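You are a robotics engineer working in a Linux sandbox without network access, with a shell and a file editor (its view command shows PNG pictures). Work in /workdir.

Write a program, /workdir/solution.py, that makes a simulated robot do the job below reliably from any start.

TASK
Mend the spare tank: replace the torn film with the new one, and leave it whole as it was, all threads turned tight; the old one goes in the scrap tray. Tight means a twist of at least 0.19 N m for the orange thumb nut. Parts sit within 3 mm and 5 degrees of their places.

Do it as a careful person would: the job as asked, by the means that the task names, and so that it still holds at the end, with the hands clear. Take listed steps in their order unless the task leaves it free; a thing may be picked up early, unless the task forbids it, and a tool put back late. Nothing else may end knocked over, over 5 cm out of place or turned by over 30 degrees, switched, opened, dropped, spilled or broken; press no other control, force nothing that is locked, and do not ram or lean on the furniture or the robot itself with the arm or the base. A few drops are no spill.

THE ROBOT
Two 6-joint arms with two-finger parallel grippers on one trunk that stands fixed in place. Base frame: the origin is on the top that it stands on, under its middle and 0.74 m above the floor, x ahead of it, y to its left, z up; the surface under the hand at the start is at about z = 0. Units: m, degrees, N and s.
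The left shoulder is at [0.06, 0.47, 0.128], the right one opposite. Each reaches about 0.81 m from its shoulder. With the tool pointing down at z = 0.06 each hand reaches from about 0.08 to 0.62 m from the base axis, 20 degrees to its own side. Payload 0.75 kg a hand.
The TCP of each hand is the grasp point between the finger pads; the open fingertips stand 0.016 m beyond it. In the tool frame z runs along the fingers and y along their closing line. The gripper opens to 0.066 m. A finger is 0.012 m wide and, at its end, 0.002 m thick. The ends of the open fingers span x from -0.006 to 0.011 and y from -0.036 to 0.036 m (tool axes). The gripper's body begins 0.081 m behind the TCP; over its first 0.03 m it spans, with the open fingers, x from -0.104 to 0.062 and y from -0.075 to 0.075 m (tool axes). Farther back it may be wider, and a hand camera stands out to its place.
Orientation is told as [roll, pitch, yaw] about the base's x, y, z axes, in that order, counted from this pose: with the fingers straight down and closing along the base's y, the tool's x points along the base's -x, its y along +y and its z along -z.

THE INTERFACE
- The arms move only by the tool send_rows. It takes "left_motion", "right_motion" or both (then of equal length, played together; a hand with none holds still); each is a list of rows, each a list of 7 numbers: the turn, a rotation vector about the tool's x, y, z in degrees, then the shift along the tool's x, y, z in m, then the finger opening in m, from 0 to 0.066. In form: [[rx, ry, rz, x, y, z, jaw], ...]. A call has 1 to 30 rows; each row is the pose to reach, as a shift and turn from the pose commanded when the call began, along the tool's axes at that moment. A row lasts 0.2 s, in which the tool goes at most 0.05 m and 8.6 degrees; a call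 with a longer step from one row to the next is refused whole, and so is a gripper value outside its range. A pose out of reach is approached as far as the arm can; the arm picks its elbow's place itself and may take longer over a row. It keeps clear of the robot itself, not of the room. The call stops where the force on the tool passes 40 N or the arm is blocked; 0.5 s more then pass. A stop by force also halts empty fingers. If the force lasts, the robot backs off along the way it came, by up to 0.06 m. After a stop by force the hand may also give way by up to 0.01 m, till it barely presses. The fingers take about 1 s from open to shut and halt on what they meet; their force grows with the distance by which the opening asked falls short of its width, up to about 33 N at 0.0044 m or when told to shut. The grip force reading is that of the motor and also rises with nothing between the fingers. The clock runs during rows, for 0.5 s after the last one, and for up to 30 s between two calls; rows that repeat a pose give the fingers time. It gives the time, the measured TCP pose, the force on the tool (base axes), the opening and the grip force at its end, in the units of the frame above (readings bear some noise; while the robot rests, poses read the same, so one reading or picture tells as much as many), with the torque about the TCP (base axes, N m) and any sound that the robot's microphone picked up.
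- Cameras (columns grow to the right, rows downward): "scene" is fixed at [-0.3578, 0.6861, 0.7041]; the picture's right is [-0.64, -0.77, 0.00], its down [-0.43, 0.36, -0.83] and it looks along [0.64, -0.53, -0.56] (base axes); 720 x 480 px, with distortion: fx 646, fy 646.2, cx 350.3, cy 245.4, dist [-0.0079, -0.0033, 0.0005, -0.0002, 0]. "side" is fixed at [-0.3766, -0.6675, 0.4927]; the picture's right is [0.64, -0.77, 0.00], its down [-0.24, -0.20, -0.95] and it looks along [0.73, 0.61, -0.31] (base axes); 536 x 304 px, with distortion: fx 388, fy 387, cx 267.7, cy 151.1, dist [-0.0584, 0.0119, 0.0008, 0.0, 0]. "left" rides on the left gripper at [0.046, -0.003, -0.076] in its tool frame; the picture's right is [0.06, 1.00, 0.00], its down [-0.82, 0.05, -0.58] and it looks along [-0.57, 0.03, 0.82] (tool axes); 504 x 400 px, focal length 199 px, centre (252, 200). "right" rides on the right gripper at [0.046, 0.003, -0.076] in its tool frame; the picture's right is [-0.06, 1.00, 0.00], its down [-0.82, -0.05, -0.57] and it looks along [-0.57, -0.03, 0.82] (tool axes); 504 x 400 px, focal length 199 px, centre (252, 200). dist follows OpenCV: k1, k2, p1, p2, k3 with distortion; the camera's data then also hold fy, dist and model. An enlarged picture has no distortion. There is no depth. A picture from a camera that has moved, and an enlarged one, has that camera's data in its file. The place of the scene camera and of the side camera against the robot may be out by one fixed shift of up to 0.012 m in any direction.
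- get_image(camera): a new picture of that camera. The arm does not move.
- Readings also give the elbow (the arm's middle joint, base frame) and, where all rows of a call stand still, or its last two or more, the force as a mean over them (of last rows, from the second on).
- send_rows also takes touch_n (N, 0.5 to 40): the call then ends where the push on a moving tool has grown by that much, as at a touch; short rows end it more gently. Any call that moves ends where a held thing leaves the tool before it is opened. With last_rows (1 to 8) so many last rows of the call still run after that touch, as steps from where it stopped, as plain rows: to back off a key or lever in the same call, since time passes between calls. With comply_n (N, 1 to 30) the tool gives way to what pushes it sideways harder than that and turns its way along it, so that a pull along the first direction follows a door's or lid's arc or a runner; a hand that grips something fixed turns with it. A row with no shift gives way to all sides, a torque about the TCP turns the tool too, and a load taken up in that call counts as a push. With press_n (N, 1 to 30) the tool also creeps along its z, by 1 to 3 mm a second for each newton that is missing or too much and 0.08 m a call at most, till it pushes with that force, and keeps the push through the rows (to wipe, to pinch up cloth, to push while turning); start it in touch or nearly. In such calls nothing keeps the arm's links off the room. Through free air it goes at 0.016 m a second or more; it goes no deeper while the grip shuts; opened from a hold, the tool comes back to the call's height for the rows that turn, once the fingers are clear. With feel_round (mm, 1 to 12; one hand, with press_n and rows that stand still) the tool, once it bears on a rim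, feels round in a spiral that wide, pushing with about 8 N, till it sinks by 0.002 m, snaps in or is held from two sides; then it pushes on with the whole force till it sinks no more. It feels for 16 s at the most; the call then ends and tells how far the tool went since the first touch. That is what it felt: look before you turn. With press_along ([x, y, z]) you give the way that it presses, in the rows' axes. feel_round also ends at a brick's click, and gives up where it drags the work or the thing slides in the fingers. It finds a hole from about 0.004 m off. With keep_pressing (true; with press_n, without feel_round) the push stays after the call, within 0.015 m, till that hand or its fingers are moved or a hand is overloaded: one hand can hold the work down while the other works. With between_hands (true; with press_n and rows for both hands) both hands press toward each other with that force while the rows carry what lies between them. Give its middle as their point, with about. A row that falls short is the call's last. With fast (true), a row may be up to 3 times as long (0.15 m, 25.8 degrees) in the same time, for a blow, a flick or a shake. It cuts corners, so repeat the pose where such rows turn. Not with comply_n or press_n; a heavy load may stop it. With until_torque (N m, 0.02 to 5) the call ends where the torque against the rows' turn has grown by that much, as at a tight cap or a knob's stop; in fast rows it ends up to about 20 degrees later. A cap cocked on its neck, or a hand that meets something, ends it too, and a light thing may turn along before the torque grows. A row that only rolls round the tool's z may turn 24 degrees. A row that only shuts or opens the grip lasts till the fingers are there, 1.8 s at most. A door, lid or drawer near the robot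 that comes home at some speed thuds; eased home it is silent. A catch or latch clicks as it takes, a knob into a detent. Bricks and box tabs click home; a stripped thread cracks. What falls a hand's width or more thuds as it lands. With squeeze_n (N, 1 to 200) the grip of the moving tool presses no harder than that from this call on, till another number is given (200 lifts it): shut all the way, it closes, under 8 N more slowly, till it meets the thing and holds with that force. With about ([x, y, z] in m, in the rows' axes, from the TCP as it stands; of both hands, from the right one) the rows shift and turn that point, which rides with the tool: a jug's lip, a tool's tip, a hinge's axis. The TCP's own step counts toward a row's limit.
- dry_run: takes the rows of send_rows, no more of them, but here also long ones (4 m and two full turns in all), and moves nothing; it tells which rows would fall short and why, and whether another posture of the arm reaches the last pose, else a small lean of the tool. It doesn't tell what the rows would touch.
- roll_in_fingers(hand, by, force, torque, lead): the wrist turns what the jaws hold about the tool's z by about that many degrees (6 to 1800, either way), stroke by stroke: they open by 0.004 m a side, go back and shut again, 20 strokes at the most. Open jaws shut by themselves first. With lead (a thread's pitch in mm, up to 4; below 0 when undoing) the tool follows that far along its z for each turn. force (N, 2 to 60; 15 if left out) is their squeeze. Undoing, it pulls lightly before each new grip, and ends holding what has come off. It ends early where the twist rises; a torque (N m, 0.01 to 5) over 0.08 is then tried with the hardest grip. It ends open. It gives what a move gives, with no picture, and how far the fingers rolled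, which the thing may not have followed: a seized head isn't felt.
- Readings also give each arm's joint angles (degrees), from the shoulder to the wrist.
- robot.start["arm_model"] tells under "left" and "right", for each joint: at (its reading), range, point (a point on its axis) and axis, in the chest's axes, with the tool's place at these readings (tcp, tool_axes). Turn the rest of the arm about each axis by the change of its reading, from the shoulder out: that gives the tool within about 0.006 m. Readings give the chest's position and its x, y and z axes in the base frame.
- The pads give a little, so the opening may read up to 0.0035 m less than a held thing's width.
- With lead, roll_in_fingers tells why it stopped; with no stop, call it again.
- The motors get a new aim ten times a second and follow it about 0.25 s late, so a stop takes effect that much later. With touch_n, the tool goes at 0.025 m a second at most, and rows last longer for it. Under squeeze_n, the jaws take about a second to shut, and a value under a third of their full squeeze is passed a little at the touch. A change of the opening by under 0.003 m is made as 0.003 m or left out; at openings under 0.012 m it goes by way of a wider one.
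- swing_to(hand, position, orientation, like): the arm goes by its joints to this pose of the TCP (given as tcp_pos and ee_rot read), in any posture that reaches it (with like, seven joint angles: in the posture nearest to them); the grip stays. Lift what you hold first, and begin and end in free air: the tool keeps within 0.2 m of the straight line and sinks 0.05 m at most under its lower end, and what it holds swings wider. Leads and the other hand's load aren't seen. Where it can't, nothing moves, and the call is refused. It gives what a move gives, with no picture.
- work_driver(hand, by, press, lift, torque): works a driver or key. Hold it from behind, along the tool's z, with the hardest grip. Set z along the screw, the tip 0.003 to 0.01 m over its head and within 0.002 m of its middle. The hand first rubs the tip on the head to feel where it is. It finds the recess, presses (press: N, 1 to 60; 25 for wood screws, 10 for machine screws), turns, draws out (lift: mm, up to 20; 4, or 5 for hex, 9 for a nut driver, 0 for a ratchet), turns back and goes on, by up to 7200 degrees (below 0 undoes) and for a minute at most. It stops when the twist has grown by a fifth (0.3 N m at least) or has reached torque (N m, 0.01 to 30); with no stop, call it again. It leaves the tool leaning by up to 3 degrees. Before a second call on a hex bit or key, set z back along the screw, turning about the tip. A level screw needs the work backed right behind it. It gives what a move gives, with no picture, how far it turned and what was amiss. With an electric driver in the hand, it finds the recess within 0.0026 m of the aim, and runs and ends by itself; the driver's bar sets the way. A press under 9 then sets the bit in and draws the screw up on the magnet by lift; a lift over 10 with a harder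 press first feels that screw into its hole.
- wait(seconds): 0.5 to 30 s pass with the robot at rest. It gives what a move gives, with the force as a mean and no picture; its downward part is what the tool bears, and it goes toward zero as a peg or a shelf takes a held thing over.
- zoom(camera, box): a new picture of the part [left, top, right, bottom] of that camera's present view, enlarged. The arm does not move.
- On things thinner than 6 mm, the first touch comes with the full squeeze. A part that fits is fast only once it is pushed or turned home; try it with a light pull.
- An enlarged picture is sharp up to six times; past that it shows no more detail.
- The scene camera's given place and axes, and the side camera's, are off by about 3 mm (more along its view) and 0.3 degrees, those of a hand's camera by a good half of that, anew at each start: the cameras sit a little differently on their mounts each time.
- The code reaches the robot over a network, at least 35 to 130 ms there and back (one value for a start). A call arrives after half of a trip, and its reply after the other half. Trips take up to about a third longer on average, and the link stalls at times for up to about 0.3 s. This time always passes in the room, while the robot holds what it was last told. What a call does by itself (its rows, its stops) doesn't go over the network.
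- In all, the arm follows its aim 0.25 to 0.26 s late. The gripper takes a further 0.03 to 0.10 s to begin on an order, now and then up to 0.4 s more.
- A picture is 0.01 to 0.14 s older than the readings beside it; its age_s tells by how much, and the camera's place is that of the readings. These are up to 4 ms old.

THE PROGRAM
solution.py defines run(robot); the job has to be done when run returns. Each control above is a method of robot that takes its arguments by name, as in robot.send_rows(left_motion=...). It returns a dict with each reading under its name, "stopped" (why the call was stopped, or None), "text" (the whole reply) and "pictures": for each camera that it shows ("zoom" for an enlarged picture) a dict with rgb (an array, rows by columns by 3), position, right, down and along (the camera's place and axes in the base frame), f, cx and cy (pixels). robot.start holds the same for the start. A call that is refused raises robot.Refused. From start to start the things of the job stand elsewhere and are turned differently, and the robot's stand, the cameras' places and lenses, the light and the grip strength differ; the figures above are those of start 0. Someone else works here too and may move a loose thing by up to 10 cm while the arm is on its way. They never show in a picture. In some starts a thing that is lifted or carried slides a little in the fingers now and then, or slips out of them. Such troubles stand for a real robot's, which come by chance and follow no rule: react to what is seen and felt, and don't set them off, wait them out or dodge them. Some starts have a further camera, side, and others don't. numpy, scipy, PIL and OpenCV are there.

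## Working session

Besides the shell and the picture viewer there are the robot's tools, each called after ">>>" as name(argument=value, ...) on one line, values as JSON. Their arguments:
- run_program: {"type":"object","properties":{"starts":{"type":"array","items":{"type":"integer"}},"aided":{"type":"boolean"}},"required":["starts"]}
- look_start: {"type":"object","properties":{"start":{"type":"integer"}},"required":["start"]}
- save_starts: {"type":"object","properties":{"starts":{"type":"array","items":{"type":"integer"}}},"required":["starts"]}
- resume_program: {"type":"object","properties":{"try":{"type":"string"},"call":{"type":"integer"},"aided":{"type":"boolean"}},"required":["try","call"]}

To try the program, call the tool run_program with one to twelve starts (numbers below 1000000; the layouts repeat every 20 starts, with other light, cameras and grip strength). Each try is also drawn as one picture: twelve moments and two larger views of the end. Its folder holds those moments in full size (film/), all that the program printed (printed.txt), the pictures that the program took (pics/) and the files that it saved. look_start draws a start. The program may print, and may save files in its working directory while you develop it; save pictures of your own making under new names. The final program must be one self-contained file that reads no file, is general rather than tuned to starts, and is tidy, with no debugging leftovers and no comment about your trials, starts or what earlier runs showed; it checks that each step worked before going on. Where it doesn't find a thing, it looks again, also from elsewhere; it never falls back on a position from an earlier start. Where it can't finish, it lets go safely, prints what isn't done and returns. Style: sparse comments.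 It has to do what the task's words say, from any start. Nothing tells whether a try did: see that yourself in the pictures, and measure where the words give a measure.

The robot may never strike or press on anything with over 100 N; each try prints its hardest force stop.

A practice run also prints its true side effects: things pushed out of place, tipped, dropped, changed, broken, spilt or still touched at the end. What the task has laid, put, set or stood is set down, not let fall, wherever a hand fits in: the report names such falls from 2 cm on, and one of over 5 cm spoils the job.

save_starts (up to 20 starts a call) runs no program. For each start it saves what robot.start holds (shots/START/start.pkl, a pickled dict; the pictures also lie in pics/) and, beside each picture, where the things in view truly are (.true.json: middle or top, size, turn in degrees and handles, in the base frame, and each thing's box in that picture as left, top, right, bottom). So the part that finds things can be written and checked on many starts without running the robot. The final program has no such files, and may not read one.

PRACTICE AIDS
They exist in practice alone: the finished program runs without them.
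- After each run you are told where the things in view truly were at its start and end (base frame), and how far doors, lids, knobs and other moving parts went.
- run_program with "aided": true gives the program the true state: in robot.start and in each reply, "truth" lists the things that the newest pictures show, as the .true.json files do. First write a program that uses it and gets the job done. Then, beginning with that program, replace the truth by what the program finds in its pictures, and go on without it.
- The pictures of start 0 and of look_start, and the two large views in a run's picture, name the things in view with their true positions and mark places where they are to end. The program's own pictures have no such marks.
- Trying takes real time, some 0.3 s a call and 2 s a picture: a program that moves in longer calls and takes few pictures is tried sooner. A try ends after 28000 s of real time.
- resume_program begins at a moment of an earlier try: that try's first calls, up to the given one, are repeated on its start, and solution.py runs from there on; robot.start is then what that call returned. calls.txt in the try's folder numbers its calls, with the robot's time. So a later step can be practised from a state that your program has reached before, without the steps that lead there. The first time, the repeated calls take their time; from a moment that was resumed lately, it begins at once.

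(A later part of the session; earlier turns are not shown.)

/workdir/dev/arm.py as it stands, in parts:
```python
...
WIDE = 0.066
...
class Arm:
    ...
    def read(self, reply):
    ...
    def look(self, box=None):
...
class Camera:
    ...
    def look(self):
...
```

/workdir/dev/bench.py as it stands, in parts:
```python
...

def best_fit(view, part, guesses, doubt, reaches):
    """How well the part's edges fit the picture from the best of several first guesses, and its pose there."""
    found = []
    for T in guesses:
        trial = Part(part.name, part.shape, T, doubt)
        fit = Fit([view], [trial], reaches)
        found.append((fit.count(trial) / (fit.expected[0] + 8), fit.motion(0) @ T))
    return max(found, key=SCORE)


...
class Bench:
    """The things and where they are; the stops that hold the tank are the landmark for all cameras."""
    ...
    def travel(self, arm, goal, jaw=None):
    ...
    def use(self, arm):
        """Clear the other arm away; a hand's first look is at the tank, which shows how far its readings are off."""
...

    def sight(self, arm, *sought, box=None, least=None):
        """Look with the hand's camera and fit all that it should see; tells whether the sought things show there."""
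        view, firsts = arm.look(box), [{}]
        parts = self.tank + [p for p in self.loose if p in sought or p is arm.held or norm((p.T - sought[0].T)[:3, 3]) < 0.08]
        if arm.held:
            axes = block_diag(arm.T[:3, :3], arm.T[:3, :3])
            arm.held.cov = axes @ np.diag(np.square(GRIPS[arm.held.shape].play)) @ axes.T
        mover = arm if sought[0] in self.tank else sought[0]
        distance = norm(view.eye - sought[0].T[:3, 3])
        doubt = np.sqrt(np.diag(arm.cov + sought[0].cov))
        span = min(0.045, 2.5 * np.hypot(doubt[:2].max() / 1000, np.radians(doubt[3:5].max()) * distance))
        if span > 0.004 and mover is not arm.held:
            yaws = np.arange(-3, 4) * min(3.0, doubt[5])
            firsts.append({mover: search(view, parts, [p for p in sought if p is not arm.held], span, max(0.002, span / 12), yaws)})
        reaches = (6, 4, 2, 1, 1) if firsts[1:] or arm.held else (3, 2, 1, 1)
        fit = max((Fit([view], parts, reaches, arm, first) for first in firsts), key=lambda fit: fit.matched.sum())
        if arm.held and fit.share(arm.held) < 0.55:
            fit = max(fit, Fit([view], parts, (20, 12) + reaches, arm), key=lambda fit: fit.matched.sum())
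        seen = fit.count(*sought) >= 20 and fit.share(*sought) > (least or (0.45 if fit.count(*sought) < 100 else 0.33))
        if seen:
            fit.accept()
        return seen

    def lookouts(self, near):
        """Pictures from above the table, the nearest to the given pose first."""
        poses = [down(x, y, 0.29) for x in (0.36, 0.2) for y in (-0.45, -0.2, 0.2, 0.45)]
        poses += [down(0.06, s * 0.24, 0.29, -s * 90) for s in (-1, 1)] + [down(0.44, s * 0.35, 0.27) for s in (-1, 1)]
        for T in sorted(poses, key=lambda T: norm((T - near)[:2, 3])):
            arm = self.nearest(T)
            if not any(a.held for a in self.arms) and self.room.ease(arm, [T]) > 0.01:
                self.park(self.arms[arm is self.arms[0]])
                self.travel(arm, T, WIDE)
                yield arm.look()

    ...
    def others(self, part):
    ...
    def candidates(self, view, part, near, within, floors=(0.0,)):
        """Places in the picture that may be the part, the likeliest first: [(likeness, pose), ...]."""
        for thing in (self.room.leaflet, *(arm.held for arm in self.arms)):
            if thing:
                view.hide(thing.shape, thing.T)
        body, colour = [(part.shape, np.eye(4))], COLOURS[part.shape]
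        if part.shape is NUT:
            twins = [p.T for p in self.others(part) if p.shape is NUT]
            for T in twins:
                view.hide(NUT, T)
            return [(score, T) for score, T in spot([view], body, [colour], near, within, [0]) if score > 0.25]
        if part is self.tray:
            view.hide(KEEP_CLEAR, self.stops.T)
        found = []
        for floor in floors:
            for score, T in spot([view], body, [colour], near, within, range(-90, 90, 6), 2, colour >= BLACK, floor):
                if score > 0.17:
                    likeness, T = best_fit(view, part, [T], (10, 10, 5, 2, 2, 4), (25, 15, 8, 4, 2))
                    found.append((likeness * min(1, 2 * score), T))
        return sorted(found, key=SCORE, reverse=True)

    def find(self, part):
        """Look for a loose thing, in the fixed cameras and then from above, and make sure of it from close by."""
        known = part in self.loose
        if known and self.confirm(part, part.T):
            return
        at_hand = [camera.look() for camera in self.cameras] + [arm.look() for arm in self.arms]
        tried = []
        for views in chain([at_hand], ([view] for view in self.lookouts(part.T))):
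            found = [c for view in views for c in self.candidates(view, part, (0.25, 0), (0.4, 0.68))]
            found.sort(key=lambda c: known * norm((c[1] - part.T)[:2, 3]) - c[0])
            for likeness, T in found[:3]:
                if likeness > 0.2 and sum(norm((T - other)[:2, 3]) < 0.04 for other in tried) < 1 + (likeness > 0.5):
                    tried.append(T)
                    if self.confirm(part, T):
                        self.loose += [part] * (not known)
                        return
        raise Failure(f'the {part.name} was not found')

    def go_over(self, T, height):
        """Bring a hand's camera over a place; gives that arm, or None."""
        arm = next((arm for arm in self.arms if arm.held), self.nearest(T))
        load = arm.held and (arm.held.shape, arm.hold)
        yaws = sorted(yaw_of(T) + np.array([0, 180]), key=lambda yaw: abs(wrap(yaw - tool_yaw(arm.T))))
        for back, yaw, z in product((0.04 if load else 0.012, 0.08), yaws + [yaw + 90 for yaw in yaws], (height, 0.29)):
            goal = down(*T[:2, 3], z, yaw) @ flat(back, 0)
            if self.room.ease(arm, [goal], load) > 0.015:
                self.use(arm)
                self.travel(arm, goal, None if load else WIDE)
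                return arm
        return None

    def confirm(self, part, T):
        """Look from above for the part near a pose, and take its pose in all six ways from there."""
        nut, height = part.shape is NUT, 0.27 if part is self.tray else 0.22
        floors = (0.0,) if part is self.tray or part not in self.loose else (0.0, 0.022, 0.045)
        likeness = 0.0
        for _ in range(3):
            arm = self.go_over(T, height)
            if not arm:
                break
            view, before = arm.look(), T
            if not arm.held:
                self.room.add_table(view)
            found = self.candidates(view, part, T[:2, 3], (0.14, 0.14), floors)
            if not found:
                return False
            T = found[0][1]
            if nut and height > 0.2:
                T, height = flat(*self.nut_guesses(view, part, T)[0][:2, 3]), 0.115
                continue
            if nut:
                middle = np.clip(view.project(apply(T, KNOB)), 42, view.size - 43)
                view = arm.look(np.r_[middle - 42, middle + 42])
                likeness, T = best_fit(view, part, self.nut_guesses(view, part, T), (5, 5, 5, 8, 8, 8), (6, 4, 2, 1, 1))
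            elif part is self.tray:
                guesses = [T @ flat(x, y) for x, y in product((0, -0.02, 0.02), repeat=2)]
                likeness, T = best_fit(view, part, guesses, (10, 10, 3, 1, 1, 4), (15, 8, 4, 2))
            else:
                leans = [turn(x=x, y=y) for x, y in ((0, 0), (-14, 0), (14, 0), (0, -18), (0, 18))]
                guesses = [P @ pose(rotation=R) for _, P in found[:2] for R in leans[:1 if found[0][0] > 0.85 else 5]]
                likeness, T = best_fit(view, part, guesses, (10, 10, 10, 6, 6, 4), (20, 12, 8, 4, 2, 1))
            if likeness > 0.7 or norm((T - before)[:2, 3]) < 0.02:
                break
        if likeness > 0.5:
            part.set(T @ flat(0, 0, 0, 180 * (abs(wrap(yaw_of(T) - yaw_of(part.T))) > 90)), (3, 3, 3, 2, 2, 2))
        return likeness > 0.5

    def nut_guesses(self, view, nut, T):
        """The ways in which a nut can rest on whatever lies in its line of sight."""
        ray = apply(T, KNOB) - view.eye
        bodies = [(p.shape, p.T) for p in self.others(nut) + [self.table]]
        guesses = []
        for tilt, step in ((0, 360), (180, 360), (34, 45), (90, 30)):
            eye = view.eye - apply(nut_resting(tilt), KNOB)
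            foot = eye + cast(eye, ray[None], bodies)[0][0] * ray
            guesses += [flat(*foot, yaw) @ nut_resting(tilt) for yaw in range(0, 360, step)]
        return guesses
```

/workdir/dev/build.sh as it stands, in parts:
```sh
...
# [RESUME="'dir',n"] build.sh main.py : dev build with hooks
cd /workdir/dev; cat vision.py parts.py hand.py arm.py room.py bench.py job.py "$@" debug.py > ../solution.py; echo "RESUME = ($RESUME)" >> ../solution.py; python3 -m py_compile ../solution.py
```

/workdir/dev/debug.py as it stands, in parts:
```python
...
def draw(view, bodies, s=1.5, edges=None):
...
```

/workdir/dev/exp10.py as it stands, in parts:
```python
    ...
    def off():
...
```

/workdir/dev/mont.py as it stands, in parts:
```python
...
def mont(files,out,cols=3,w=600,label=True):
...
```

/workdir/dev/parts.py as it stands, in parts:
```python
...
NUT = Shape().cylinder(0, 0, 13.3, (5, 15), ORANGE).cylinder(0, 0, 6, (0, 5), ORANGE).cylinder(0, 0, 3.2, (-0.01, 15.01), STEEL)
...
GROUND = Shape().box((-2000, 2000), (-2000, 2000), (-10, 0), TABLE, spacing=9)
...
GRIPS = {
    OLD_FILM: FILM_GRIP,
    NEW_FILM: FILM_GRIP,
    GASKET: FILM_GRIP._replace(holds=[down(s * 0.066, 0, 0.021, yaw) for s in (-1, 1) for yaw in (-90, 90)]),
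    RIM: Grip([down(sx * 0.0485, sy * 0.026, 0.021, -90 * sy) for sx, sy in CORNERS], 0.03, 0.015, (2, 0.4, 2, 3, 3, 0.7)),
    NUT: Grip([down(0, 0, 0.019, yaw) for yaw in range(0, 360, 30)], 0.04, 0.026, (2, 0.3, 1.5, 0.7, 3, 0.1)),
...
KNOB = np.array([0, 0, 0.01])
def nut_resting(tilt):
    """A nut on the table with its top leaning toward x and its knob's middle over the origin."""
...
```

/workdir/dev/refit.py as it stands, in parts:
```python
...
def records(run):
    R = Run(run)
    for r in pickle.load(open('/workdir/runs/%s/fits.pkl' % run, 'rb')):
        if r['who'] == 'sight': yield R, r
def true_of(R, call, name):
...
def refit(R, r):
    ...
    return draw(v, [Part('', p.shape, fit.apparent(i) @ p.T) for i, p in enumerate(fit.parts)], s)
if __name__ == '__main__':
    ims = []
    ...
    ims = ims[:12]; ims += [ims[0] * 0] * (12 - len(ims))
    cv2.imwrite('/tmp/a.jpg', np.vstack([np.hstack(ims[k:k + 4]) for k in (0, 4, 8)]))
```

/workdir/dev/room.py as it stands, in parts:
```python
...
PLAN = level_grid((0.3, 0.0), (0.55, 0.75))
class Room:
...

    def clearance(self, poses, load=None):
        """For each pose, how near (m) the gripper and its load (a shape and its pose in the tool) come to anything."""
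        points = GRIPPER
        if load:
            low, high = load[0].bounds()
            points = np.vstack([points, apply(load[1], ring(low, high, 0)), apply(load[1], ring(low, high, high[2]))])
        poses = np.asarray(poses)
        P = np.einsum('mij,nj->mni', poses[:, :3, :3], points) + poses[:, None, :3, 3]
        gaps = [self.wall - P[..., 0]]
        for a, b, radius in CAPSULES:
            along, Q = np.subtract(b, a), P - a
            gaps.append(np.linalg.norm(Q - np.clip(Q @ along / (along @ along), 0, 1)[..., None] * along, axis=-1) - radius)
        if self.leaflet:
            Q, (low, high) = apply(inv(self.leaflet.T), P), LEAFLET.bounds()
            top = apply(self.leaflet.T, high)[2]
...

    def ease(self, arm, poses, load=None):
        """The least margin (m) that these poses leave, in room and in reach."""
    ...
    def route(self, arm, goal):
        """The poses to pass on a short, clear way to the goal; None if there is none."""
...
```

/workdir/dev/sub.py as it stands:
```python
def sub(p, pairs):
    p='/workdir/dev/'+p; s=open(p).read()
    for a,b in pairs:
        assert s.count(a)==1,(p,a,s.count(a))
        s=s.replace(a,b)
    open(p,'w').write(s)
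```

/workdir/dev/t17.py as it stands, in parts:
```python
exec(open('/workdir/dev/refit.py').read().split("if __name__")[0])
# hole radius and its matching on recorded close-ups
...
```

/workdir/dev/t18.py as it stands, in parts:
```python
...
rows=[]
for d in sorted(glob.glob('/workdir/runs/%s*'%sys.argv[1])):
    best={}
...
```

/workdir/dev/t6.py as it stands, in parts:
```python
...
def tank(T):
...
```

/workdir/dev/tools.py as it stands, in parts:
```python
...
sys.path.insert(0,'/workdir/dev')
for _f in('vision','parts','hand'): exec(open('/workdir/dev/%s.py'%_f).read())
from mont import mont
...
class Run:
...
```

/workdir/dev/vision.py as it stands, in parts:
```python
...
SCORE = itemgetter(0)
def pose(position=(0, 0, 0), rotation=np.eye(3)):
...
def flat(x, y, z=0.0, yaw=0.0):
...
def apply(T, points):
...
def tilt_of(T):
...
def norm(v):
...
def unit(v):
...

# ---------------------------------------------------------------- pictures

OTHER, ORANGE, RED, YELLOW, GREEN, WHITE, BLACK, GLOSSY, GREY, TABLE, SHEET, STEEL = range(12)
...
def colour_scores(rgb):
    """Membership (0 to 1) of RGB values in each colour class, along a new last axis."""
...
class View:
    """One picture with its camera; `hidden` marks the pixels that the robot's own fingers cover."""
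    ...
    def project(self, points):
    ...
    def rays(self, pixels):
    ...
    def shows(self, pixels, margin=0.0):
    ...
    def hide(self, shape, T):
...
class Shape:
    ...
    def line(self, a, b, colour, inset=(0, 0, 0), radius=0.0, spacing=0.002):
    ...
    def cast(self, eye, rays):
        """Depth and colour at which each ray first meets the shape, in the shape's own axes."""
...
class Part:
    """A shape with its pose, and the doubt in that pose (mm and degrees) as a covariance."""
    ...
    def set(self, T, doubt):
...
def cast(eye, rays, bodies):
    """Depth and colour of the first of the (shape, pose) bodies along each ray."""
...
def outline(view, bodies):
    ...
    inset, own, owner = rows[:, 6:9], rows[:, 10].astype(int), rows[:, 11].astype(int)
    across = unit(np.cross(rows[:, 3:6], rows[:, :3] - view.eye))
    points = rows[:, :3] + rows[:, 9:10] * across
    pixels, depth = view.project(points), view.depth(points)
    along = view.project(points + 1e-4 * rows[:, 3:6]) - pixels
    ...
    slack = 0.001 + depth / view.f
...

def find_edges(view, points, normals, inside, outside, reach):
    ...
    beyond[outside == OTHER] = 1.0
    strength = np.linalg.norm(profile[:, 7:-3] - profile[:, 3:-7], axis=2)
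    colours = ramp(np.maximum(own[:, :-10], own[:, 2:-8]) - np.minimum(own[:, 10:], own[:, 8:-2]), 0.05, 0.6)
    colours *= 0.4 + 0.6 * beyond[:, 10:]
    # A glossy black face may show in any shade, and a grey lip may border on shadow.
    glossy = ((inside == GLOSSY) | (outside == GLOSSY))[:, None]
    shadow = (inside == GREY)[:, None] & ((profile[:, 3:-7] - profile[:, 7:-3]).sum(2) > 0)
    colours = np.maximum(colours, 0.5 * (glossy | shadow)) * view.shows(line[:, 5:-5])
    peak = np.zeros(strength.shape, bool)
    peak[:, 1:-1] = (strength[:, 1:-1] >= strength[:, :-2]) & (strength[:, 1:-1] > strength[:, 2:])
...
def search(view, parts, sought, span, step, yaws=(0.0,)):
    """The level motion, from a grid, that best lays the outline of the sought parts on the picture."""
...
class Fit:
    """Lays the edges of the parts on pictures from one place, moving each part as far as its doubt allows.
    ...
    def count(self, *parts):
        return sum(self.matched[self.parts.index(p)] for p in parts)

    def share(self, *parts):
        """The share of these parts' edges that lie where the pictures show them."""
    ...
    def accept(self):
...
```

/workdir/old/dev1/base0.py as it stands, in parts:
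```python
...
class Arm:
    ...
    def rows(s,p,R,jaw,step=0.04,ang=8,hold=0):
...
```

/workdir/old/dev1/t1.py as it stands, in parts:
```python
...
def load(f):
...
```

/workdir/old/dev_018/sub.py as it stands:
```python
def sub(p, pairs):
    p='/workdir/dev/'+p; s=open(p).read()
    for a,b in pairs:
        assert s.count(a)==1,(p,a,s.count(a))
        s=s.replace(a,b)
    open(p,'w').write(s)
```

```bash
cd /workdir; cat > /tmp/e.py <<'EOF'
exec(open('/workdir/dev/sub.py').read())
sub('vision.py',[("""    across = unit(np.cross(rows[:, 3:6], rows[:, :3] - view.eye))
    points = rows[:, :3] + rows[:, 9:10] * across
""","""    across, radius = np.cross(rows[:, 3:6], rows[:, :3] - view.eye), rows[:, 9:10]
    sine = np.clip(radius / (np.linalg.norm(across, axis=1, keepdims=True) + 1e-9), -1, 1)
    across = unit(across)
    points = rows[:, :3] + radius * (np.sqrt(1 - sine ** 2) * across + sine * np.cross(rows[:, 3:6], across))
""")])
s=open('/workdir/dev/bench.py').read()
i=s.index('    def sight(self'); j=s.index('    def lookouts(self')
s=s[:i]+'''    def sight(self, arm, *sought, box=None, least=None):
        """Look with the hand's camera and fit all that it should see; tells whether the sought things show there."""
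        view, standing = arm.look(box), [p for p in sought if p is not arm.held]
        loose = [p for p in self.loose if p in sought or p is arm.held or norm((p.T - sought[0].T)[:3, 3]) < 0.08]
        if arm.held:
            axes = block_diag(arm.T[:3, :3], arm.T[:3, :3])
            arm.held.cov = axes @ np.diag(np.square(GRIPS[arm.held.shape].play)) @ axes.T
        at_tank = bool(standing) and standing[0] in self.tank
        fit = register(view, arm, self.tank + loose, standing, at_tank)
        # The glossy rim shows some edges wherever it is laid, so it proves nothing.
        marks = [p for p in self.tank if p is not self.rim]
        if fit.share(*marks) < 0.15 and at_tank:
            arm.cov = arm.cov + np.diag([200, 200, 16, 1, 1, 4])
            fit = register(view, arm, self.tank + loose, self.tank, True)
            if fit.share(*marks) < 0.25:
                return False
        elif fit.share(*marks) < 0.15 and fit.count(*self.tank):
            fit = register(view, arm, loose, standing, False)
        seen = fit.count(*sought) >= 20 and fit.share(*sought) > (least or (0.42 if fit.count(*sought) < 100 else 0.33))
        if seen:
            fit.accept()
        return seen

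'''+s[j:]
open('/workdir/dev/bench.py','w').write(s)
sub('bench.py',[('''def best_fit(view, part, guesses, doubt, reaches):
    """How well the part's edges fit the picture from the best of several first guesses, and its pose there."""
    found = []
    for T in guesses:
        trial = Part(part.name, part.shape, T, doubt)
        fit = Fit([view], [trial], reaches)
        found.append((fit.count(trial) / (fit.expected[0] + 8), fit.motion(0) @ T))
    return max(found, key=SCORE)
''','''def best_fits(view, part, guesses, doubt, reaches, around=()):
    """How well the part's edges fit the picture from each first guess, with its pose there; the best first."""
    found = []
    for T in guesses:
        trial = Part(part.name, part.shape, T, doubt)
        fit = Fit([view], [trial, *around], reaches)
        found.append((fit.count(trial) / max(70, fit.expected[0] + 8), fit.motion(0) @ T))
    return sorted(found, key=SCORE, reverse=True)


def register(view, arm, parts, standing, fixed):
    """Fit the parts to a hand's picture, after a search for the standing ones; if these are fixed, the hand is off."""
    firsts = [{}]
    if standing:
        distance, doubt = norm(view.eye - standing[0].T[:3, 3]), np.sqrt(np.diag(arm.cov + standing[0].cov))
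        span = min(0.045, 2.5 * np.hypot(doubt[:2].max() / 1000, np.radians(doubt[3:5].max()) * distance))
        if span > 0.004:
            motion = search(view, parts, standing, span, max(0.002, span / 12), np.arange(-3, 4) * min(3.0, doubt[5]))
            firsts.append({arm if fixed else standing[0]: motion})
    reaches = (6, 4, 2, 1, 1) if firsts[1:] or arm.held else (3, 2, 1, 1)
    fit = max((Fit([view], parts, reaches, arm, first) for first in firsts), key=Fit.count)
    if arm.held and fit.share(arm.held) < 0.55:
        fit = max(fit, Fit([view], parts, (20, 12) + reaches, arm), key=Fit.count)
    return fit
'''),
("likeness, T = best_fit(view, part, [T], (10, 10, 5, 2, 2, 4), (25, 15, 8, 4, 2))","likeness, T = best_fits(view, part, [T], (10, 10, 5, 2, 2, 4), (25, 15, 8, 4, 2))[0]"),
("likeness, T = best_fit(view, part, guesses, (10, 10, 3, 1, 1, 4), (15, 8, 4, 2))","likeness, T = best_fits(view, part, guesses, (10, 10, 3, 1, 1, 4), (15, 8, 4, 2))[0]"),
("likeness, T = best_fit(view, part, guesses, (10, 10, 10, 6, 6, 4), (20, 12, 8, 4, 2, 1))","likeness, T = best_fits(view, part, guesses, (10, 10, 10, 6, 6, 4), (20, 12, 8, 4, 2, 1))[0]"),
("""                view = arm.look(np.r_[middle - 42, middle + 42])
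                likeness, T = best_fit(view, part, self.nut_guesses(view, part, T), (5, 5, 5, 8, 8, 8), (6, 4, 2, 1, 1))
""","""                likeness, T = self.nut_pose(arm.look(np.r_[middle - 42, middle + 42]), part, T)
"""),
("""            view, before = arm.look(), T
""","""            if norm((T - self.stops.T)[:2, 3]) < 0.22:
                self.sight(arm, *self.tank)
            view, before = arm.look(), T
"""),
("""            if self.room.ease(arm, [goal], load) > 0.015:
                self.use(arm)
                self.travel(arm, goal, None if load else WIDE)
                return arm
""","""            if self.room.ease(arm, [goal], load) > 0.015:
                self.use(arm)
                if self.room.route(arm, goal):
                    self.travel(arm, goal, None if load else WIDE)
                    return arm
"""),
("""            if not any(a.held for a in self.arms) and self.room.ease(arm, [T]) > 0.01:
""","""            if not any(a.held for a in self.arms) and self.room.ease(arm, [T]) > 0.01 and self.room.route(arm, T):
"""),
("""            found = [c for view in views for c in self.candidates(view, part, (0.25, 0), (0.4, 0.68))]
""","""            found = [c for view in views for c in self.candidates(view, part, (0.25, 0), (0.4, 0.68)) if self.room.on_table(c[1])]
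"""),
("""        for tilt, step in ((0, 360), (180, 360), (34, 45), (90, 30)):
            eye = view.eye - apply(nut_resting(tilt), KNOB)
            foot = eye + cast(eye, ray[None], bodies)[0][0] * ray
            guesses += [flat(*foot, yaw) @ nut_resting(tilt) for yaw in range(0, 360, step)]
        return guesses
""","""        for tilt, step in ((0, 360), (180, 360), (34, 45), (90, 20)):
            eye = view.eye - apply(nut_resting(tilt), KNOB)
            foot = eye + cast(eye, ray[None], bodies)[0][0] * ray
            guesses += [flat(*foot, yaw) @ nut_resting(tilt) for yaw in range(0, 360, step)]
        return guesses

    def nut_pose(self, view, nut, T):
        \"\"\"The likeness and the pose of a nut in a close-up.\"\"\"
        orange = colour_scores(view.smooth)[..., ORANGE]
        pixels, knob = np.indices(orange.shape)[::-1].transpose(1, 2, 0), apply(T, KNOB)
        middle, depth = view.project(knob), view.depth(knob)
        for _ in range(4):
            weight = orange * (np.linalg.norm(pixels - middle, axis=2) < 0.018 * view.f / depth) + 1e-9
            middle = (pixels * weight[..., None]).sum((0, 1)) / weight.sum()
        guesses = self.nut_guesses(view, nut, pose(view.eye + depth * view.rays(middle) - KNOB))
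        found = best_fits(view, nut, guesses, (5, 5, 4, 6, 6, 15), (5, 3, 2))
        around = [Part(p.name, p.shape, p.T) for p in self.others(nut) if norm((p.T - T)[:2, 3]) < 0.13]
        likeness, T = best_fits(view, nut, [T for _, T in found[:5]], (3, 3, 2, 4, 4, 10), (2, 2, 1, 1), around)[0]
        return likeness * all(norm((p.T - T)[:3, 3]) > 0.018 for p in around if p.shape is NUT), T
"""),
("""            twins = [p.T for p in self.others(part) if p.shape is NUT]
            for T in twins:
                view.hide(NUT, T)
""","""            for twin in self.others(part):
                if twin.shape is NUT:
                    view.hide(NUT, twin.T)
"""),
])
sub('vision.py',[("""        return sum(self.matched[self.parts.index(p)] for p in parts)
""","""        return sum(self.matched[self.parts.index(p)] for p in parts or self.parts)
""")])
sub('room.py',[("""    def clearance(self""","""    def on_table(self, T):
        return self.bare[np.linalg.norm(PLAN[..., :2] - T[:2, 3], axis=2) < 0.12].sum() > 100

    def clearance(self""")])
EOF
python3 /tmp/e.py; sed -n '/def confirm/,/def nut_guesses/p' dev/bench.py
cat > dev/t19.py <<'EOF'
# nut poses in the recorded close-ups of confirm
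exec(open('/workdir/dev/refit.py').read().split("if __name__")[0])
for f in('arm','room','bench'): exec(open('/workdir/dev/%s.py'%f).read())
import time
ims=[]
for d in sorted(glob.glob('/workdir/runs/%s*'%sys.argv[1])):
    run=d.split('/')[-1]; R=Run(run); recs=pickle.load(open(d+'/fits.pkl','rb')); done=set(); tank=None
    for r in recs:
        if r['arm'] is not None and len(r['parts'])>=8: tank=[p for p in r['parts'] if not p[4]]
        if r['who'].startswith('best_fit') and r['parts'][0][1]=='NUT' and r['call'] not in done and R.log[r['call']-1][0]=='zoom':
            done.add(r['call']); p=list(R.log[r['call']-1][2]['pictures'].values())[0]
            v=View(dict(p,rgb=cv2.imdecode(p['rgb'],1))); v.eye,v.axes,v.hidden=r['eye'],r['axes'],cv2.imdecode(r['hidden'],0)
            b=Bench.__new__(Bench); b.table=Part('t',GROUND,np.eye(4)); b.loose=[]; b.tank=[Part(n,globals()[s],T) for n,s,T,c,h in tank[:8]]
            T0=r['parts'][0][2]
            if T0[1,3]<-0.6: continue
            t=time.time(); like,T=b.nut_pose(v,Part('nut',NUT,T0),T0)
            tr=min(true_of(R,r['call'],'nut'),key=lambda t:norm(np.array(t['centre'])-T[:3,3]))
            print(run[-2:],r['call'],'%.2f'%like,(apply(T,(0,0,.0075))*1000).round(),'tilt %.0f'%tilt_of(T),'| true',np.array(tr['centre'])*1000,tr['tilt'],'%.1fs'%(time.time()-t),'  <<<<' if abs(tilt_of(T)-tr['tilt'])>10 or like<.5 else '')
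            if abs(tilt_of(T)-tr['tilt'])>10 or like<.5:
                im=draw(v,[Part('',NUT,T)],.7); cv2.putText(im,'%s %d'%(run[-2:],r['call']),(5,20),0,.7,(0,255,255),2); ims.append(im)
if ims: mont(ims[:20],'/tmp/a.jpg',5,360)
EOF
python3 dev/t19.py 019
```

```text
    def confirm(self, part, T):
        """Look from above for the part near a pose, and take its pose in all six ways from there."""
        nut, height = part.shape is NUT, 0.27 if part is self.tray else 0.22
        floors = (0.0,) if part is self.tray or part not in self.loose else (0.0, 0.022, 0.045)
        likeness = 0.0
        for _ in range(3):
            arm = self.go_over(T, height)
            if not arm:
                break
            if norm((T - self.stops.T)[:2, 3]) < 0.22:
                self.sight(arm, *self.tank)
            view, before = arm.look(), T
            if not arm.held:
                self.room.add_table(view)
            found = self.candidates(view, part, T[:2, 3], (0.14, 0.14), floors)
            if not found:
                return False
            T = found[0][1]
            if nut and height > 0.2:
                T, height = flat(*self.nut_guesses(view, part, T)[0][:2, 3]), 0.115
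                continue
            if nut:
                middle = np.clip(view.project(apply(T, KNOB)), 42, view.size - 43)
                likeness, T = self.nut_pose(arm.look(np.r_[middle - 42, middle + 42]), part, T)
            elif part is self.tray:
                guesses = [T @ flat(x, y) for x, y in product((0, -0.02, 0.02), repeat=2)]
                likeness, T = best_fits(view, part, guesses, (10, 10, 3, 1, 1, 4), (15, 8, 4, 2))[0]
            else:
                leans = [turn(x=x, y=y) for x, y in ((0, 0), (-14, 0), (14, 0), (0, -18), (0, 18))]
                guesses = [P @ pose(rotation=R) for _, P in found[:2] for R in leans[:1 if found[0][0] > 0.85 else 5]]
                likeness, T = best_fits(view, part, guesses, (10, 10, 10, 6, 6, 4), (20, 12, 8, 4, 2, 1))[0]
            if likeness > 0.7 or norm((T - before)[:2, 3]) < 0.02:
                break
        if likeness > 0.5:
            part.set(T @ flat(0, 0, 0, 180 * (abs(wrap(yaw_of(T) - yaw_of(part.T))) > 90)), (3, 3, 3, 2, 2, 2))
        return likeness > 0.5

    def nut_guesses(self, view, nut, T):
73 70 0.80 [302. 112.  16.] tilt 179 | true [303. 108.  18.] 180 0.7s 
73 94 0.66 [115. 111.   7.] tilt 1 | true [122. 109.   8.] 0 0.4s 
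73 112 0.70 [406. 286.   7.] tilt 180 | true [402. 294.   8.] 180 0.4s 
73 137 0.76 [377. 296.  15.] tilt 89 | true [374. 307.  14.] 90 0.4s 
73 160 0.73 [370. 293.   8.] tilt 1 | true [368. 305.   8.] 0 0.4s 
73 181 0.57 [252. 304.  14.] tilt 91 | true [252. 318.  14.] 90 0.3s 
73 212 0.73 [234. 291.   7.] tilt 1 | true [238. 309.   8.] 0 0.3s 
73 250 0.71 [434. 270.   6.] tilt 179 | true [389. 237. 101.] 55 0.3s   <<<<
73 281 0.70 [391. 299.  12.] tilt 89 | true [392. 319.  14.] 90 0.4s 
73 311 0.66 [383. 297.   7.] tilt 1 | true [379. 319.   8.] 0 0.3s 
73 344 0.38 [233. 171.  37.] tilt 2 | true [241. 186.  42.] 0 1.0s   <<<<
73 353 0.67 [203. 314.   7.] tilt 1 | true [210. 336.   8.] 0 0.4s 
73 516 0.28 [242.  45.  41.] tilt 179 | true [262.  57.  18.] 0 1.0s   <<<<
73 525 0.27 [243.  46.  41.] tilt 179 | true [262.  57.  18.] 0 1.0s   <<<<
73 530 0.61 [331. 171.  43.] tilt 4 | true [338. 186.  42.] 0 1.0s 
73 548 0.47 [260.  63.  19.] tilt 2 | true [269.  68.  24.] 0 1.0s   <<<<
73 557 0.47 [259.  62.  20.] tilt 2 | true [269.  68.  24.] 0 1.0s   <<<<
73 562 0.17 [367. 174.  11.] tilt 34 | true [360. 185.  49.] 0 0.8s   <<<<
73 565 0.20 [368. 159.  10.] tilt 34 | true [360. 185.  49.] 0 0.9s   <<<<
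73 570 0.18 [371. 179.  10.] tilt 35 | true [360. 185.  49.] 0 0.8s   <<<<
73 573 0.29 [364. 169.  17.] tilt 34 | true [360. 185.  49.] 0 0.9s   <<<<
73 582 0.36 [262.  61.  19.] tilt 33 | true [269.  68.  24.] 0 1.0s   <<<<
73 585 0.36 [261.  59.  19.] tilt 33 | true [269.  68.  24.] 0 1.0s   <<<<
73 590 0.20 [369. 172.  10.] tilt 34 | true [360. 185.  49.] 0 0.9s   <<<<
73 601 0.50 [260.  62.  20.] tilt 3 | true [269.  68.  24.] 0 1.1s 
73 606 0.31 [378. 173.  15.] tilt 88 | true [360. 185.  49.] 0 0.8s   <<<<
73 609 0.22 [367. 172.  11.] tilt 35 | true [360. 185.  49.] 0 0.8s   <<<<
73 650 0.46 [260.  62.  20.] tilt 2 | true [269.  68.  24.] 0 1.0s   <<<<
73 664 0.43 [259.  66.  18.] tilt 4 | true [269.  68.  24.] 0 0.9s   <<<<
73 667 0.46 [261.  65.  18.] tilt 31 | true [269.  68.  24.] 0 1.0s   <<<<
73 676 0.26 [264.  51.  23.] tilt 90 | true [269.  68.  24.] 0 1.0s   <<<<
73 679 0.47 [260.  63.  19.] tilt 3 | true [269.  68.  24.] 0 1.0s   <<<<
74 62 0.57 [271.  27.   6.] tilt 0 | true [267.  31.   8.] 0 0.7s 
74 71 0.58 [271.  27.   7.] tilt 0 | true [267.  31.   8.] 0 0.7s 
74 80 0.58 [272.  27.   7.] tilt 1 | true [267.  31.   8.] 0 0.7s 
74 89 0.57 [272.  27.   6.] tilt 0 | true [267.  31.   8.] 0 0.7s 
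74 94 0.57 [272.  27.   8.] tilt 1 | true [267.  31.   8.] 0 0.7s 
74 126 0.57 [271.  27.   7.] tilt 1 | true [267.  31.   8.] 0 0.7s 
74 135 0.56 [272.  27.   7.] tilt 1 | true [267.  31.   8.] 0 0.8s 
74 140 0.55 [272.  28.   7.] tilt 1 | true [267.  31.   8.] 0 0.7s 
74 149 0.55 [272.  28.   6.] tilt 1 | true [267.  31.   8.] 0 0.7s 
74 166 0.56 [271.  27.   7.] tilt 1 | true [267.  31.   8.] 0 0.7s 
74 175 0.56 [271.  27.   6.] tilt 0 | true [267.  31.   8.] 0 0.7s 
74 184 0.56 [272.  27.   7.] tilt 1 | true [267.  31.   8.] 0 0.7s 
74 193 0.57 [271.  27.   7.] tilt 0 | true [267.  31.   8.] 0 0.7s 
74 222 0.90 [274.  27.   9.] tilt 1 | true [267.  31.   8.] 0 0.8s 
75 64 0.67 [ 76. -71.   7.] tilt 1 | true [ 76. -66.   8.] 0 0.3s 
75 89 0.74 [ 193. -131.    7.] tilt 1 | true [ 196. -129.    8.] 0 0.3s 
75 115 0.77 [ 60. -62.   7.] tilt 180 | true [163. -71.  88.] 55 0.3s   <<<<
75 148 0.54 [  94. -134.   13.] tilt 95 | true [  97. -129.   13.] 90 0.3s 
75 157 0.53 [  94. -134.   13.] tilt 91 | true [  97. -129.   13.] 90 0.3s 
75 162 0.52 [  94. -134.   13.] tilt 91 | true [  97. -129.   13.] 90 0.3s 
75 229 0.62 [  95. -135.   13.] tilt 92 | true [  97. -129.   13.] 90 0.3s 
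75 238 0.66 [  95. -135.   13.] tilt 92 | true [  97. -129.   13.] 90 0.3s 
75 243 0.64 [  95. -135.   14.] tilt 92 | true [  97. -129.   13.] 90 0.3s 
76 62 0.62 [ 201. -148.    7.] tilt 30 | true [ 206. -141.   12.] 4 0.3s   <<<<
76 84 0.78 [102. -91.   7.] tilt 1 | true [107. -82.   8.] 0 0.3s 
77 61 0.61 [224. -73.  14.] tilt 90 | true [220. -82.  14.] 90 0.3s 
77 88 0.70 [ 232. -103.    7.] tilt 1 | true [ 228. -111.    8.] 0 0.3s 
77 108 0.66 [208. -47.   7.] tilt 180 | true [241. -16.  42.] 0 0.3s   <<<<
77 136 0.55 [229. -92.  13.] tilt 85 | true [224. -99.  14.] 90 0.3s 
77 145 0.51 [229. -92.  11.] tilt 86 | true [224. -99.  14.] 90 0.3s 
77 150 0.47 [229. -92.  13.] tilt 85 | true [224. -99.  14.] 90 0.3s   <<<<
77 192 0.33 [ 408. -201.   13.] tilt 92 | true [224. -99.  14.] 90 0.3s   <<<<
77 242 0.40 [231. -94.  13.] tilt 92 | true [224. -99.  14.] 90 0.3s   <<<<
77 251 0.55 [230. -93.  14.] tilt 89 | true [224. -99.  14.] 90 0.3s 
77 256 0.56 [230. -93.  14.] tilt 89 | true [224. -99.  14.] 90 0.3s 
77 302 0.33 [ 404. -207.   14.] tilt 87 | true [224. -99.  14.] 90 0.3s   <<<<
78 70 0.76 [-102.  245.    8.] tilt 179 | true [-109.  242.    8.] 180 0.3s 
78 99 0.62 [-86. 254.  13.] tilt 91 | true [-93. 251.  14.] 90 0.3s 
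78 108 0.59 [-86. 255.  13.] tilt 91 | true [-93. 251.  14.] 90 0.3s 
78 113 0.54 [-86. 255.  13.] tilt 91 | true [-93. 251.  14.] 90 0.3s 
78 166 0.59 [-85. 255.  13.] tilt 89 | true [-93. 251.  14.] 90 0.3s 
78 175 0.56 [-85. 254.  13.] tilt 89 | true [-93. 251.  14.] 90 0.3s 
78 180 0.58 [-85. 254.  13.] tilt 89 | true [-93. 251.  14.] 90 0.3s 
```

View /tmp/a.jpg

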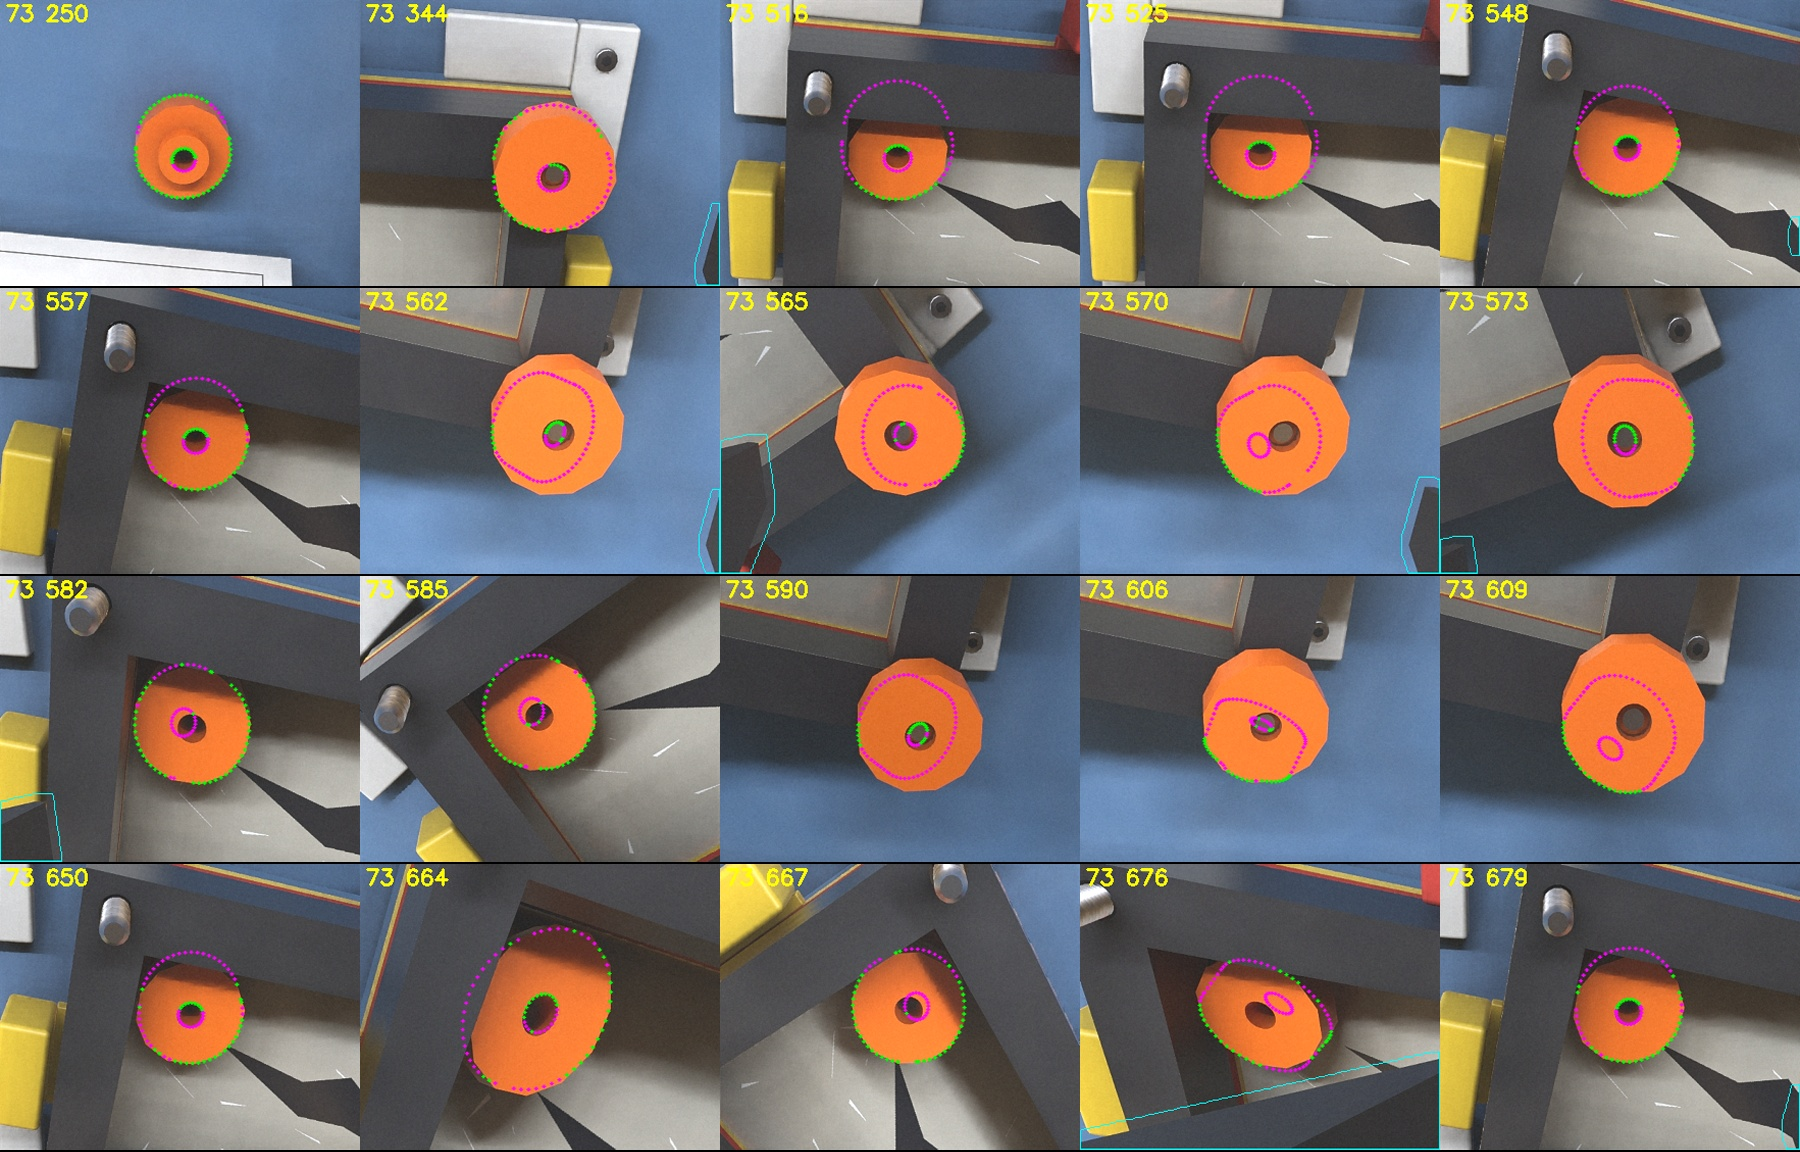

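```bash
cd /workdir; sed -i "s/            if abs(tilt_of(T)-tr\['tilt'\])>10 or like<.5:/            if '%s:%d'%(run[-2:],r['call']) in sys.argv[2:]:/; s/draw(v,\[Part('',NUT,T)\],.7)/draw(v,[Part('',NUT,T)],1.8)[150:-150,230:-230].copy()/; s/5,360)/4,450)/" dev/t19.py; python3 dev/t19.py 019 77:150 77:242 75:157 73:181 76:62 77:192 78:113 77:88 >/dev/null
```

```text
(no output)
```

View /tmp/a.jpg

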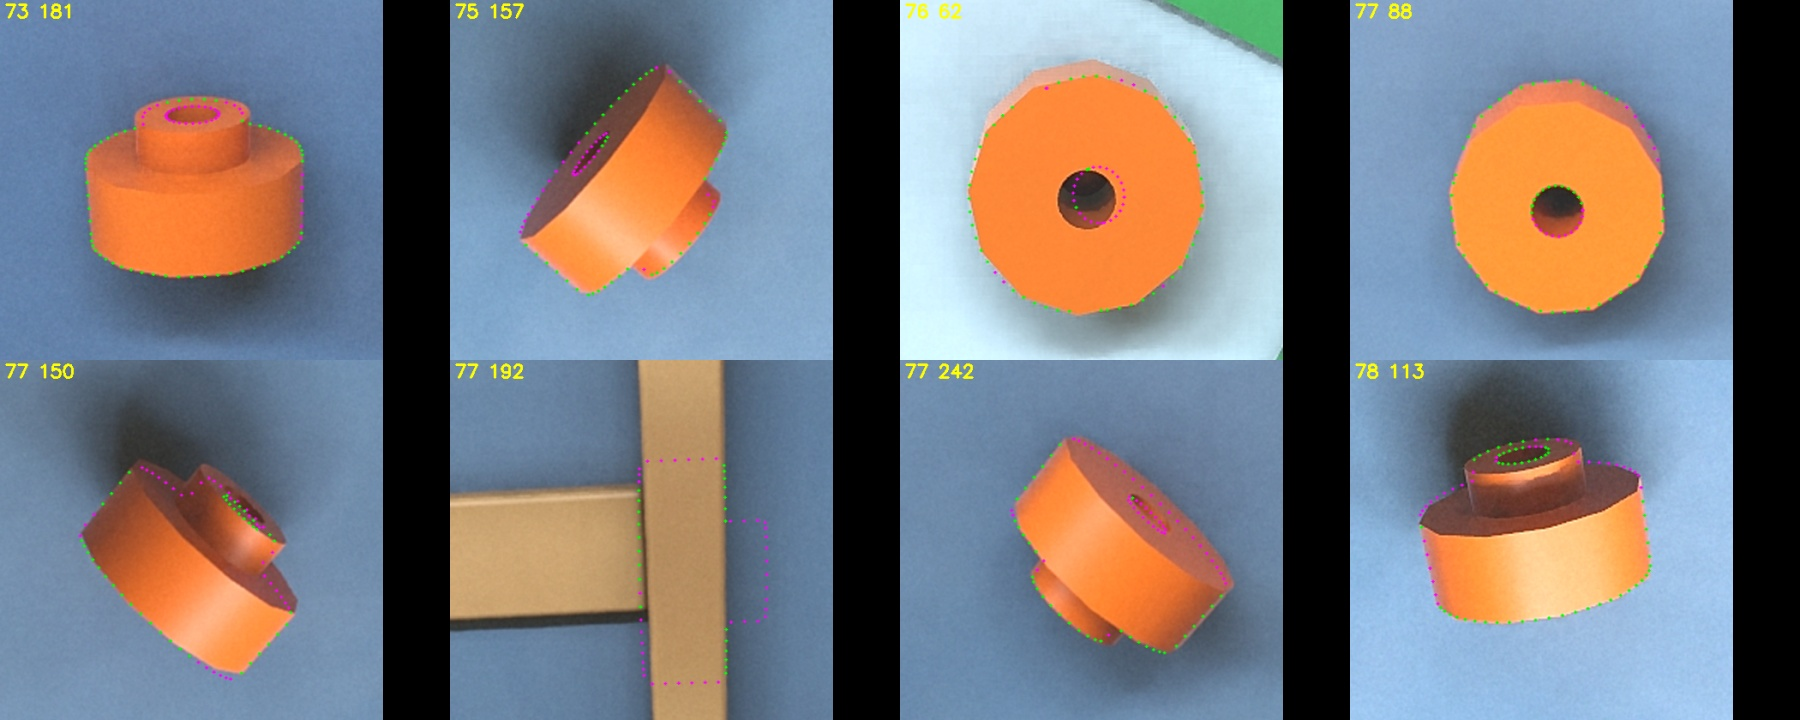

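```bash
cd /workdir; cat > /tmp/e.py <<'EOF'
exec(open('/workdir/dev/sub.py').read())
sub('vision.py',[("""    # A glossy black face may show in any shade, and a grey lip may border on shadow.
    glossy = ((inside == GLOSSY) | (outside == GLOSSY))[:, None]
    shadow = (inside == GREY)[:, None] & ((profile[:, 3:-7] - profile[:, 7:-3]).sum(2) > 0)
    colours = np.maximum(colours, 0.5 * (glossy | shadow)) * view.shows(line[:, 5:-5])
""","""    # A glossy black face may show in any shade, a grey lip may border on shadow, and orange pales at a grazing angle.
    glossy = ((inside == GLOSSY) | (outside == GLOSSY))[:, None]
    shadow = (inside == GREY)[:, None] & (fall.sum(2) > 0)
    paled = (inside == ORANGE)[:, None] & (fall[..., 0] - fall[..., 2] > 8) & (profile[:, 2:-8, 0] > profile[:, 2:-8, 2])
    colours = np.maximum(colours, 0.5 * (glossy | shadow | paled)) * view.shows(line[:, 5:-5])
"""),
("""    strength = np.linalg.norm(profile[:, 7:-3] - profile[:, 3:-7], axis=2)
""","""    fall = profile[:, 3:-7] - profile[:, 7:-3]
    strength = np.linalg.norm(fall, axis=2)
""")])
EOF
python3 /tmp/e.py;  python3 dev/t19.py 019 | awk '$1!=73 || $2<500' | cut -c1-100
```

```text
73 70 0.84 [302. 112.  16.] tilt 179 | true [303. 108.  18.] 180 0.6s 
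73 94 0.89 [115. 111.   7.] tilt 1 | true [122. 109.   8.] 0 0.3s 
73 112 0.89 [406. 286.   7.] tilt 180 | true [402. 294.   8.] 180 0.3s 
73 137 0.79 [377. 296.  15.] tilt 89 | true [374. 307.  14.] 90 0.3s 
73 160 0.87 [370. 293.   8.] tilt 2 | true [368. 305.   8.] 0 0.3s 
73 181 0.72 [252. 304.  15.] tilt 91 | true [252. 318.  14.] 90 0.3s 
73 212 0.88 [234. 291.   7.] tilt 1 | true [238. 309.   8.] 0 0.3s 
73 250 0.89 [434. 270.   7.] tilt 179 | true [389. 237. 101.] 55 0.3s   <<<<
73 281 0.86 [391. 299.  12.] tilt 89 | true [392. 319.  14.] 90 0.4s 
73 311 0.87 [383. 297.   7.] tilt 1 | true [379. 319.   8.] 0 0.3s 
73 344 0.59 [232. 171.  41.] tilt 178 | true [241. 186.  42.] 0 1.0s   <<<<
73 353 0.89 [203. 314.   7.] tilt 1 | true [210. 336.   8.] 0 0.4s 
74 62 0.75 [271.  27.   7.] tilt 0 | true [267.  31.   8.] 0 0.8s 
74 71 0.75 [271.  27.   7.] tilt 0 | true [267.  31.   8.] 0 0.8s 
74 80 0.75 [271.  27.   7.] tilt 0 | true [267.  31.   8.] 0 0.8s 
74 89 0.75 [272.  27.   7.] tilt 0 | true [267.  31.   8.] 0 0.8s 
74 94 0.74 [272.  27.   8.] tilt 1 | true [267.  31.   8.] 0 0.9s 
74 126 0.75 [271.  27.   7.] tilt 1 | true [267.  31.   8.] 0 0.8s 
74 135 0.75 [272.  27.   7.] tilt 1 | true [267.  31.   8.] 0 0.8s 
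74 140 0.72 [272.  28.   7.] tilt 1 | true [267.  31.   8.] 0 0.8s 
74 149 0.67 [272.  28.   6.] tilt 1 | true [267.  31.   8.] 0 0.8s 
74 166 0.73 [271.  27.   7.] tilt 1 | true [267.  31.   8.] 0 0.8s 
74 175 0.72 [271.  27.   7.] tilt 0 | true [267.  31.   8.] 0 0.8s 
74 184 0.74 [272.  27.   7.] tilt 1 | true [267.  31.   8.] 0 0.9s 
74 193 0.73 [271.  27.   7.] tilt 0 | true [267.  31.   8.] 0 0.8s 
74 222 0.91 [274.  27.   9.] tilt 1 | true [267.  31.   8.] 0 1.0s 
75 64 0.90 [ 76. -71.   7.] tilt 1 | true [ 76. -66.   8.] 0 0.4s 
75 89 0.91 [ 193. -131.    8.] tilt 1 | true [ 196. -129.    8.] 0 0.5s 
75 115 0.77 [ 60. -62.   7.] tilt 180 | true [163. -71.  88.] 55 0.4s   <<<<
75 148 0.53 [  94. -134.   13.] tilt 94 | true [  97. -129.   13.] 90 0.4s 
75 157 0.66 [  94. -134.   13.] tilt 91 | true [  97. -129.   13.] 90 0.4s 
75 162 0.68 [  94. -134.   13.] tilt 91 | true [  97. -129.   13.] 90 0.4s 
75 229 0.65 [  95. -135.   13.] tilt 92 | true [  97. -129.   13.] 90 0.4s 
75 238 0.66 [  95. -135.   13.] tilt 92 | true [  97. -129.   13.] 90 0.4s 
75 243 0.66 [  95. -135.   14.] tilt 92 | true [  97. -129.   13.] 90 0.4s 
76 62 0.67 [ 201. -148.    7.] tilt 29 | true [ 206. -141.   12.] 4 0.4s   <<<<
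76 84 0.90 [102. -91.   7.] tilt 1 | true [107. -82.   8.] 0 0.4s 
77 61 0.64 [224. -73.  14.] tilt 90 | true [220. -82.  14.] 90 0.5s 
77 88 0.90 [ 232. -103.    7.] tilt 1 | true [ 228. -111.    8.] 0 0.4s 
77 108 0.90 [208. -47.   7.] tilt 180 | true [241. -16.  42.] 0 0.4s   <<<<
77 136 0.59 [229. -92.  12.] tilt 86 | true [224. -99.  14.] 90 0.4s 
77 145 0.52 [229. -93.  13.] tilt 87 | true [224. -99.  14.] 90 0.4s 
77 150 0.59 [230. -93.  13.] tilt 89 | true [224. -99.  14.] 90 0.4s 
77 192 0.33 [ 405. -206.   13.] tilt 88 | true [224. -99.  14.] 90 0.3s   <<<<
77 242 0.64 [231. -93.  14.] tilt 89 | true [224. -99.  14.] 90 0.4s 
77 251 0.62 [231. -93.  14.] tilt 89 | true [224. -99.  14.] 90 0.4s 
77 256 0.62 [231. -93.  14.] tilt 89 | true [224. -99.  14.] 90 0.4s 
77 302 0.33 [ 406. -207.   14.] tilt 87 | true [224. -99.  14.] 90 0.4s   <<<<
78 70 0.88 [-102.  245.    8.] tilt 179 | true [-109.  242.    8.] 180 0.3s 
78 99 0.85 [-86. 254.  13.] tilt 90 | true [-93. 251.  14.] 90 0.3s 
78 108 0.82 [-86. 255.  13.] tilt 90 | true [-93. 251.  14.] 90 0.4s 
78 113 0.81 [-86. 255.  13.] tilt 90 | true [-93. 251.  14.] 90 0.4s 
78 166 0.59 [-85. 255.  13.] tilt 89 | true [-93. 251.  14.] 90 0.4s 
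78 175 0.59 [-85. 254.  13.] tilt 89 | true [-93. 251.  14.] 90 0.4s 
78 180 0.63 [-85. 254.  13.] tilt 89 | true [-93. 251.  14.] 90 0.4s 
```

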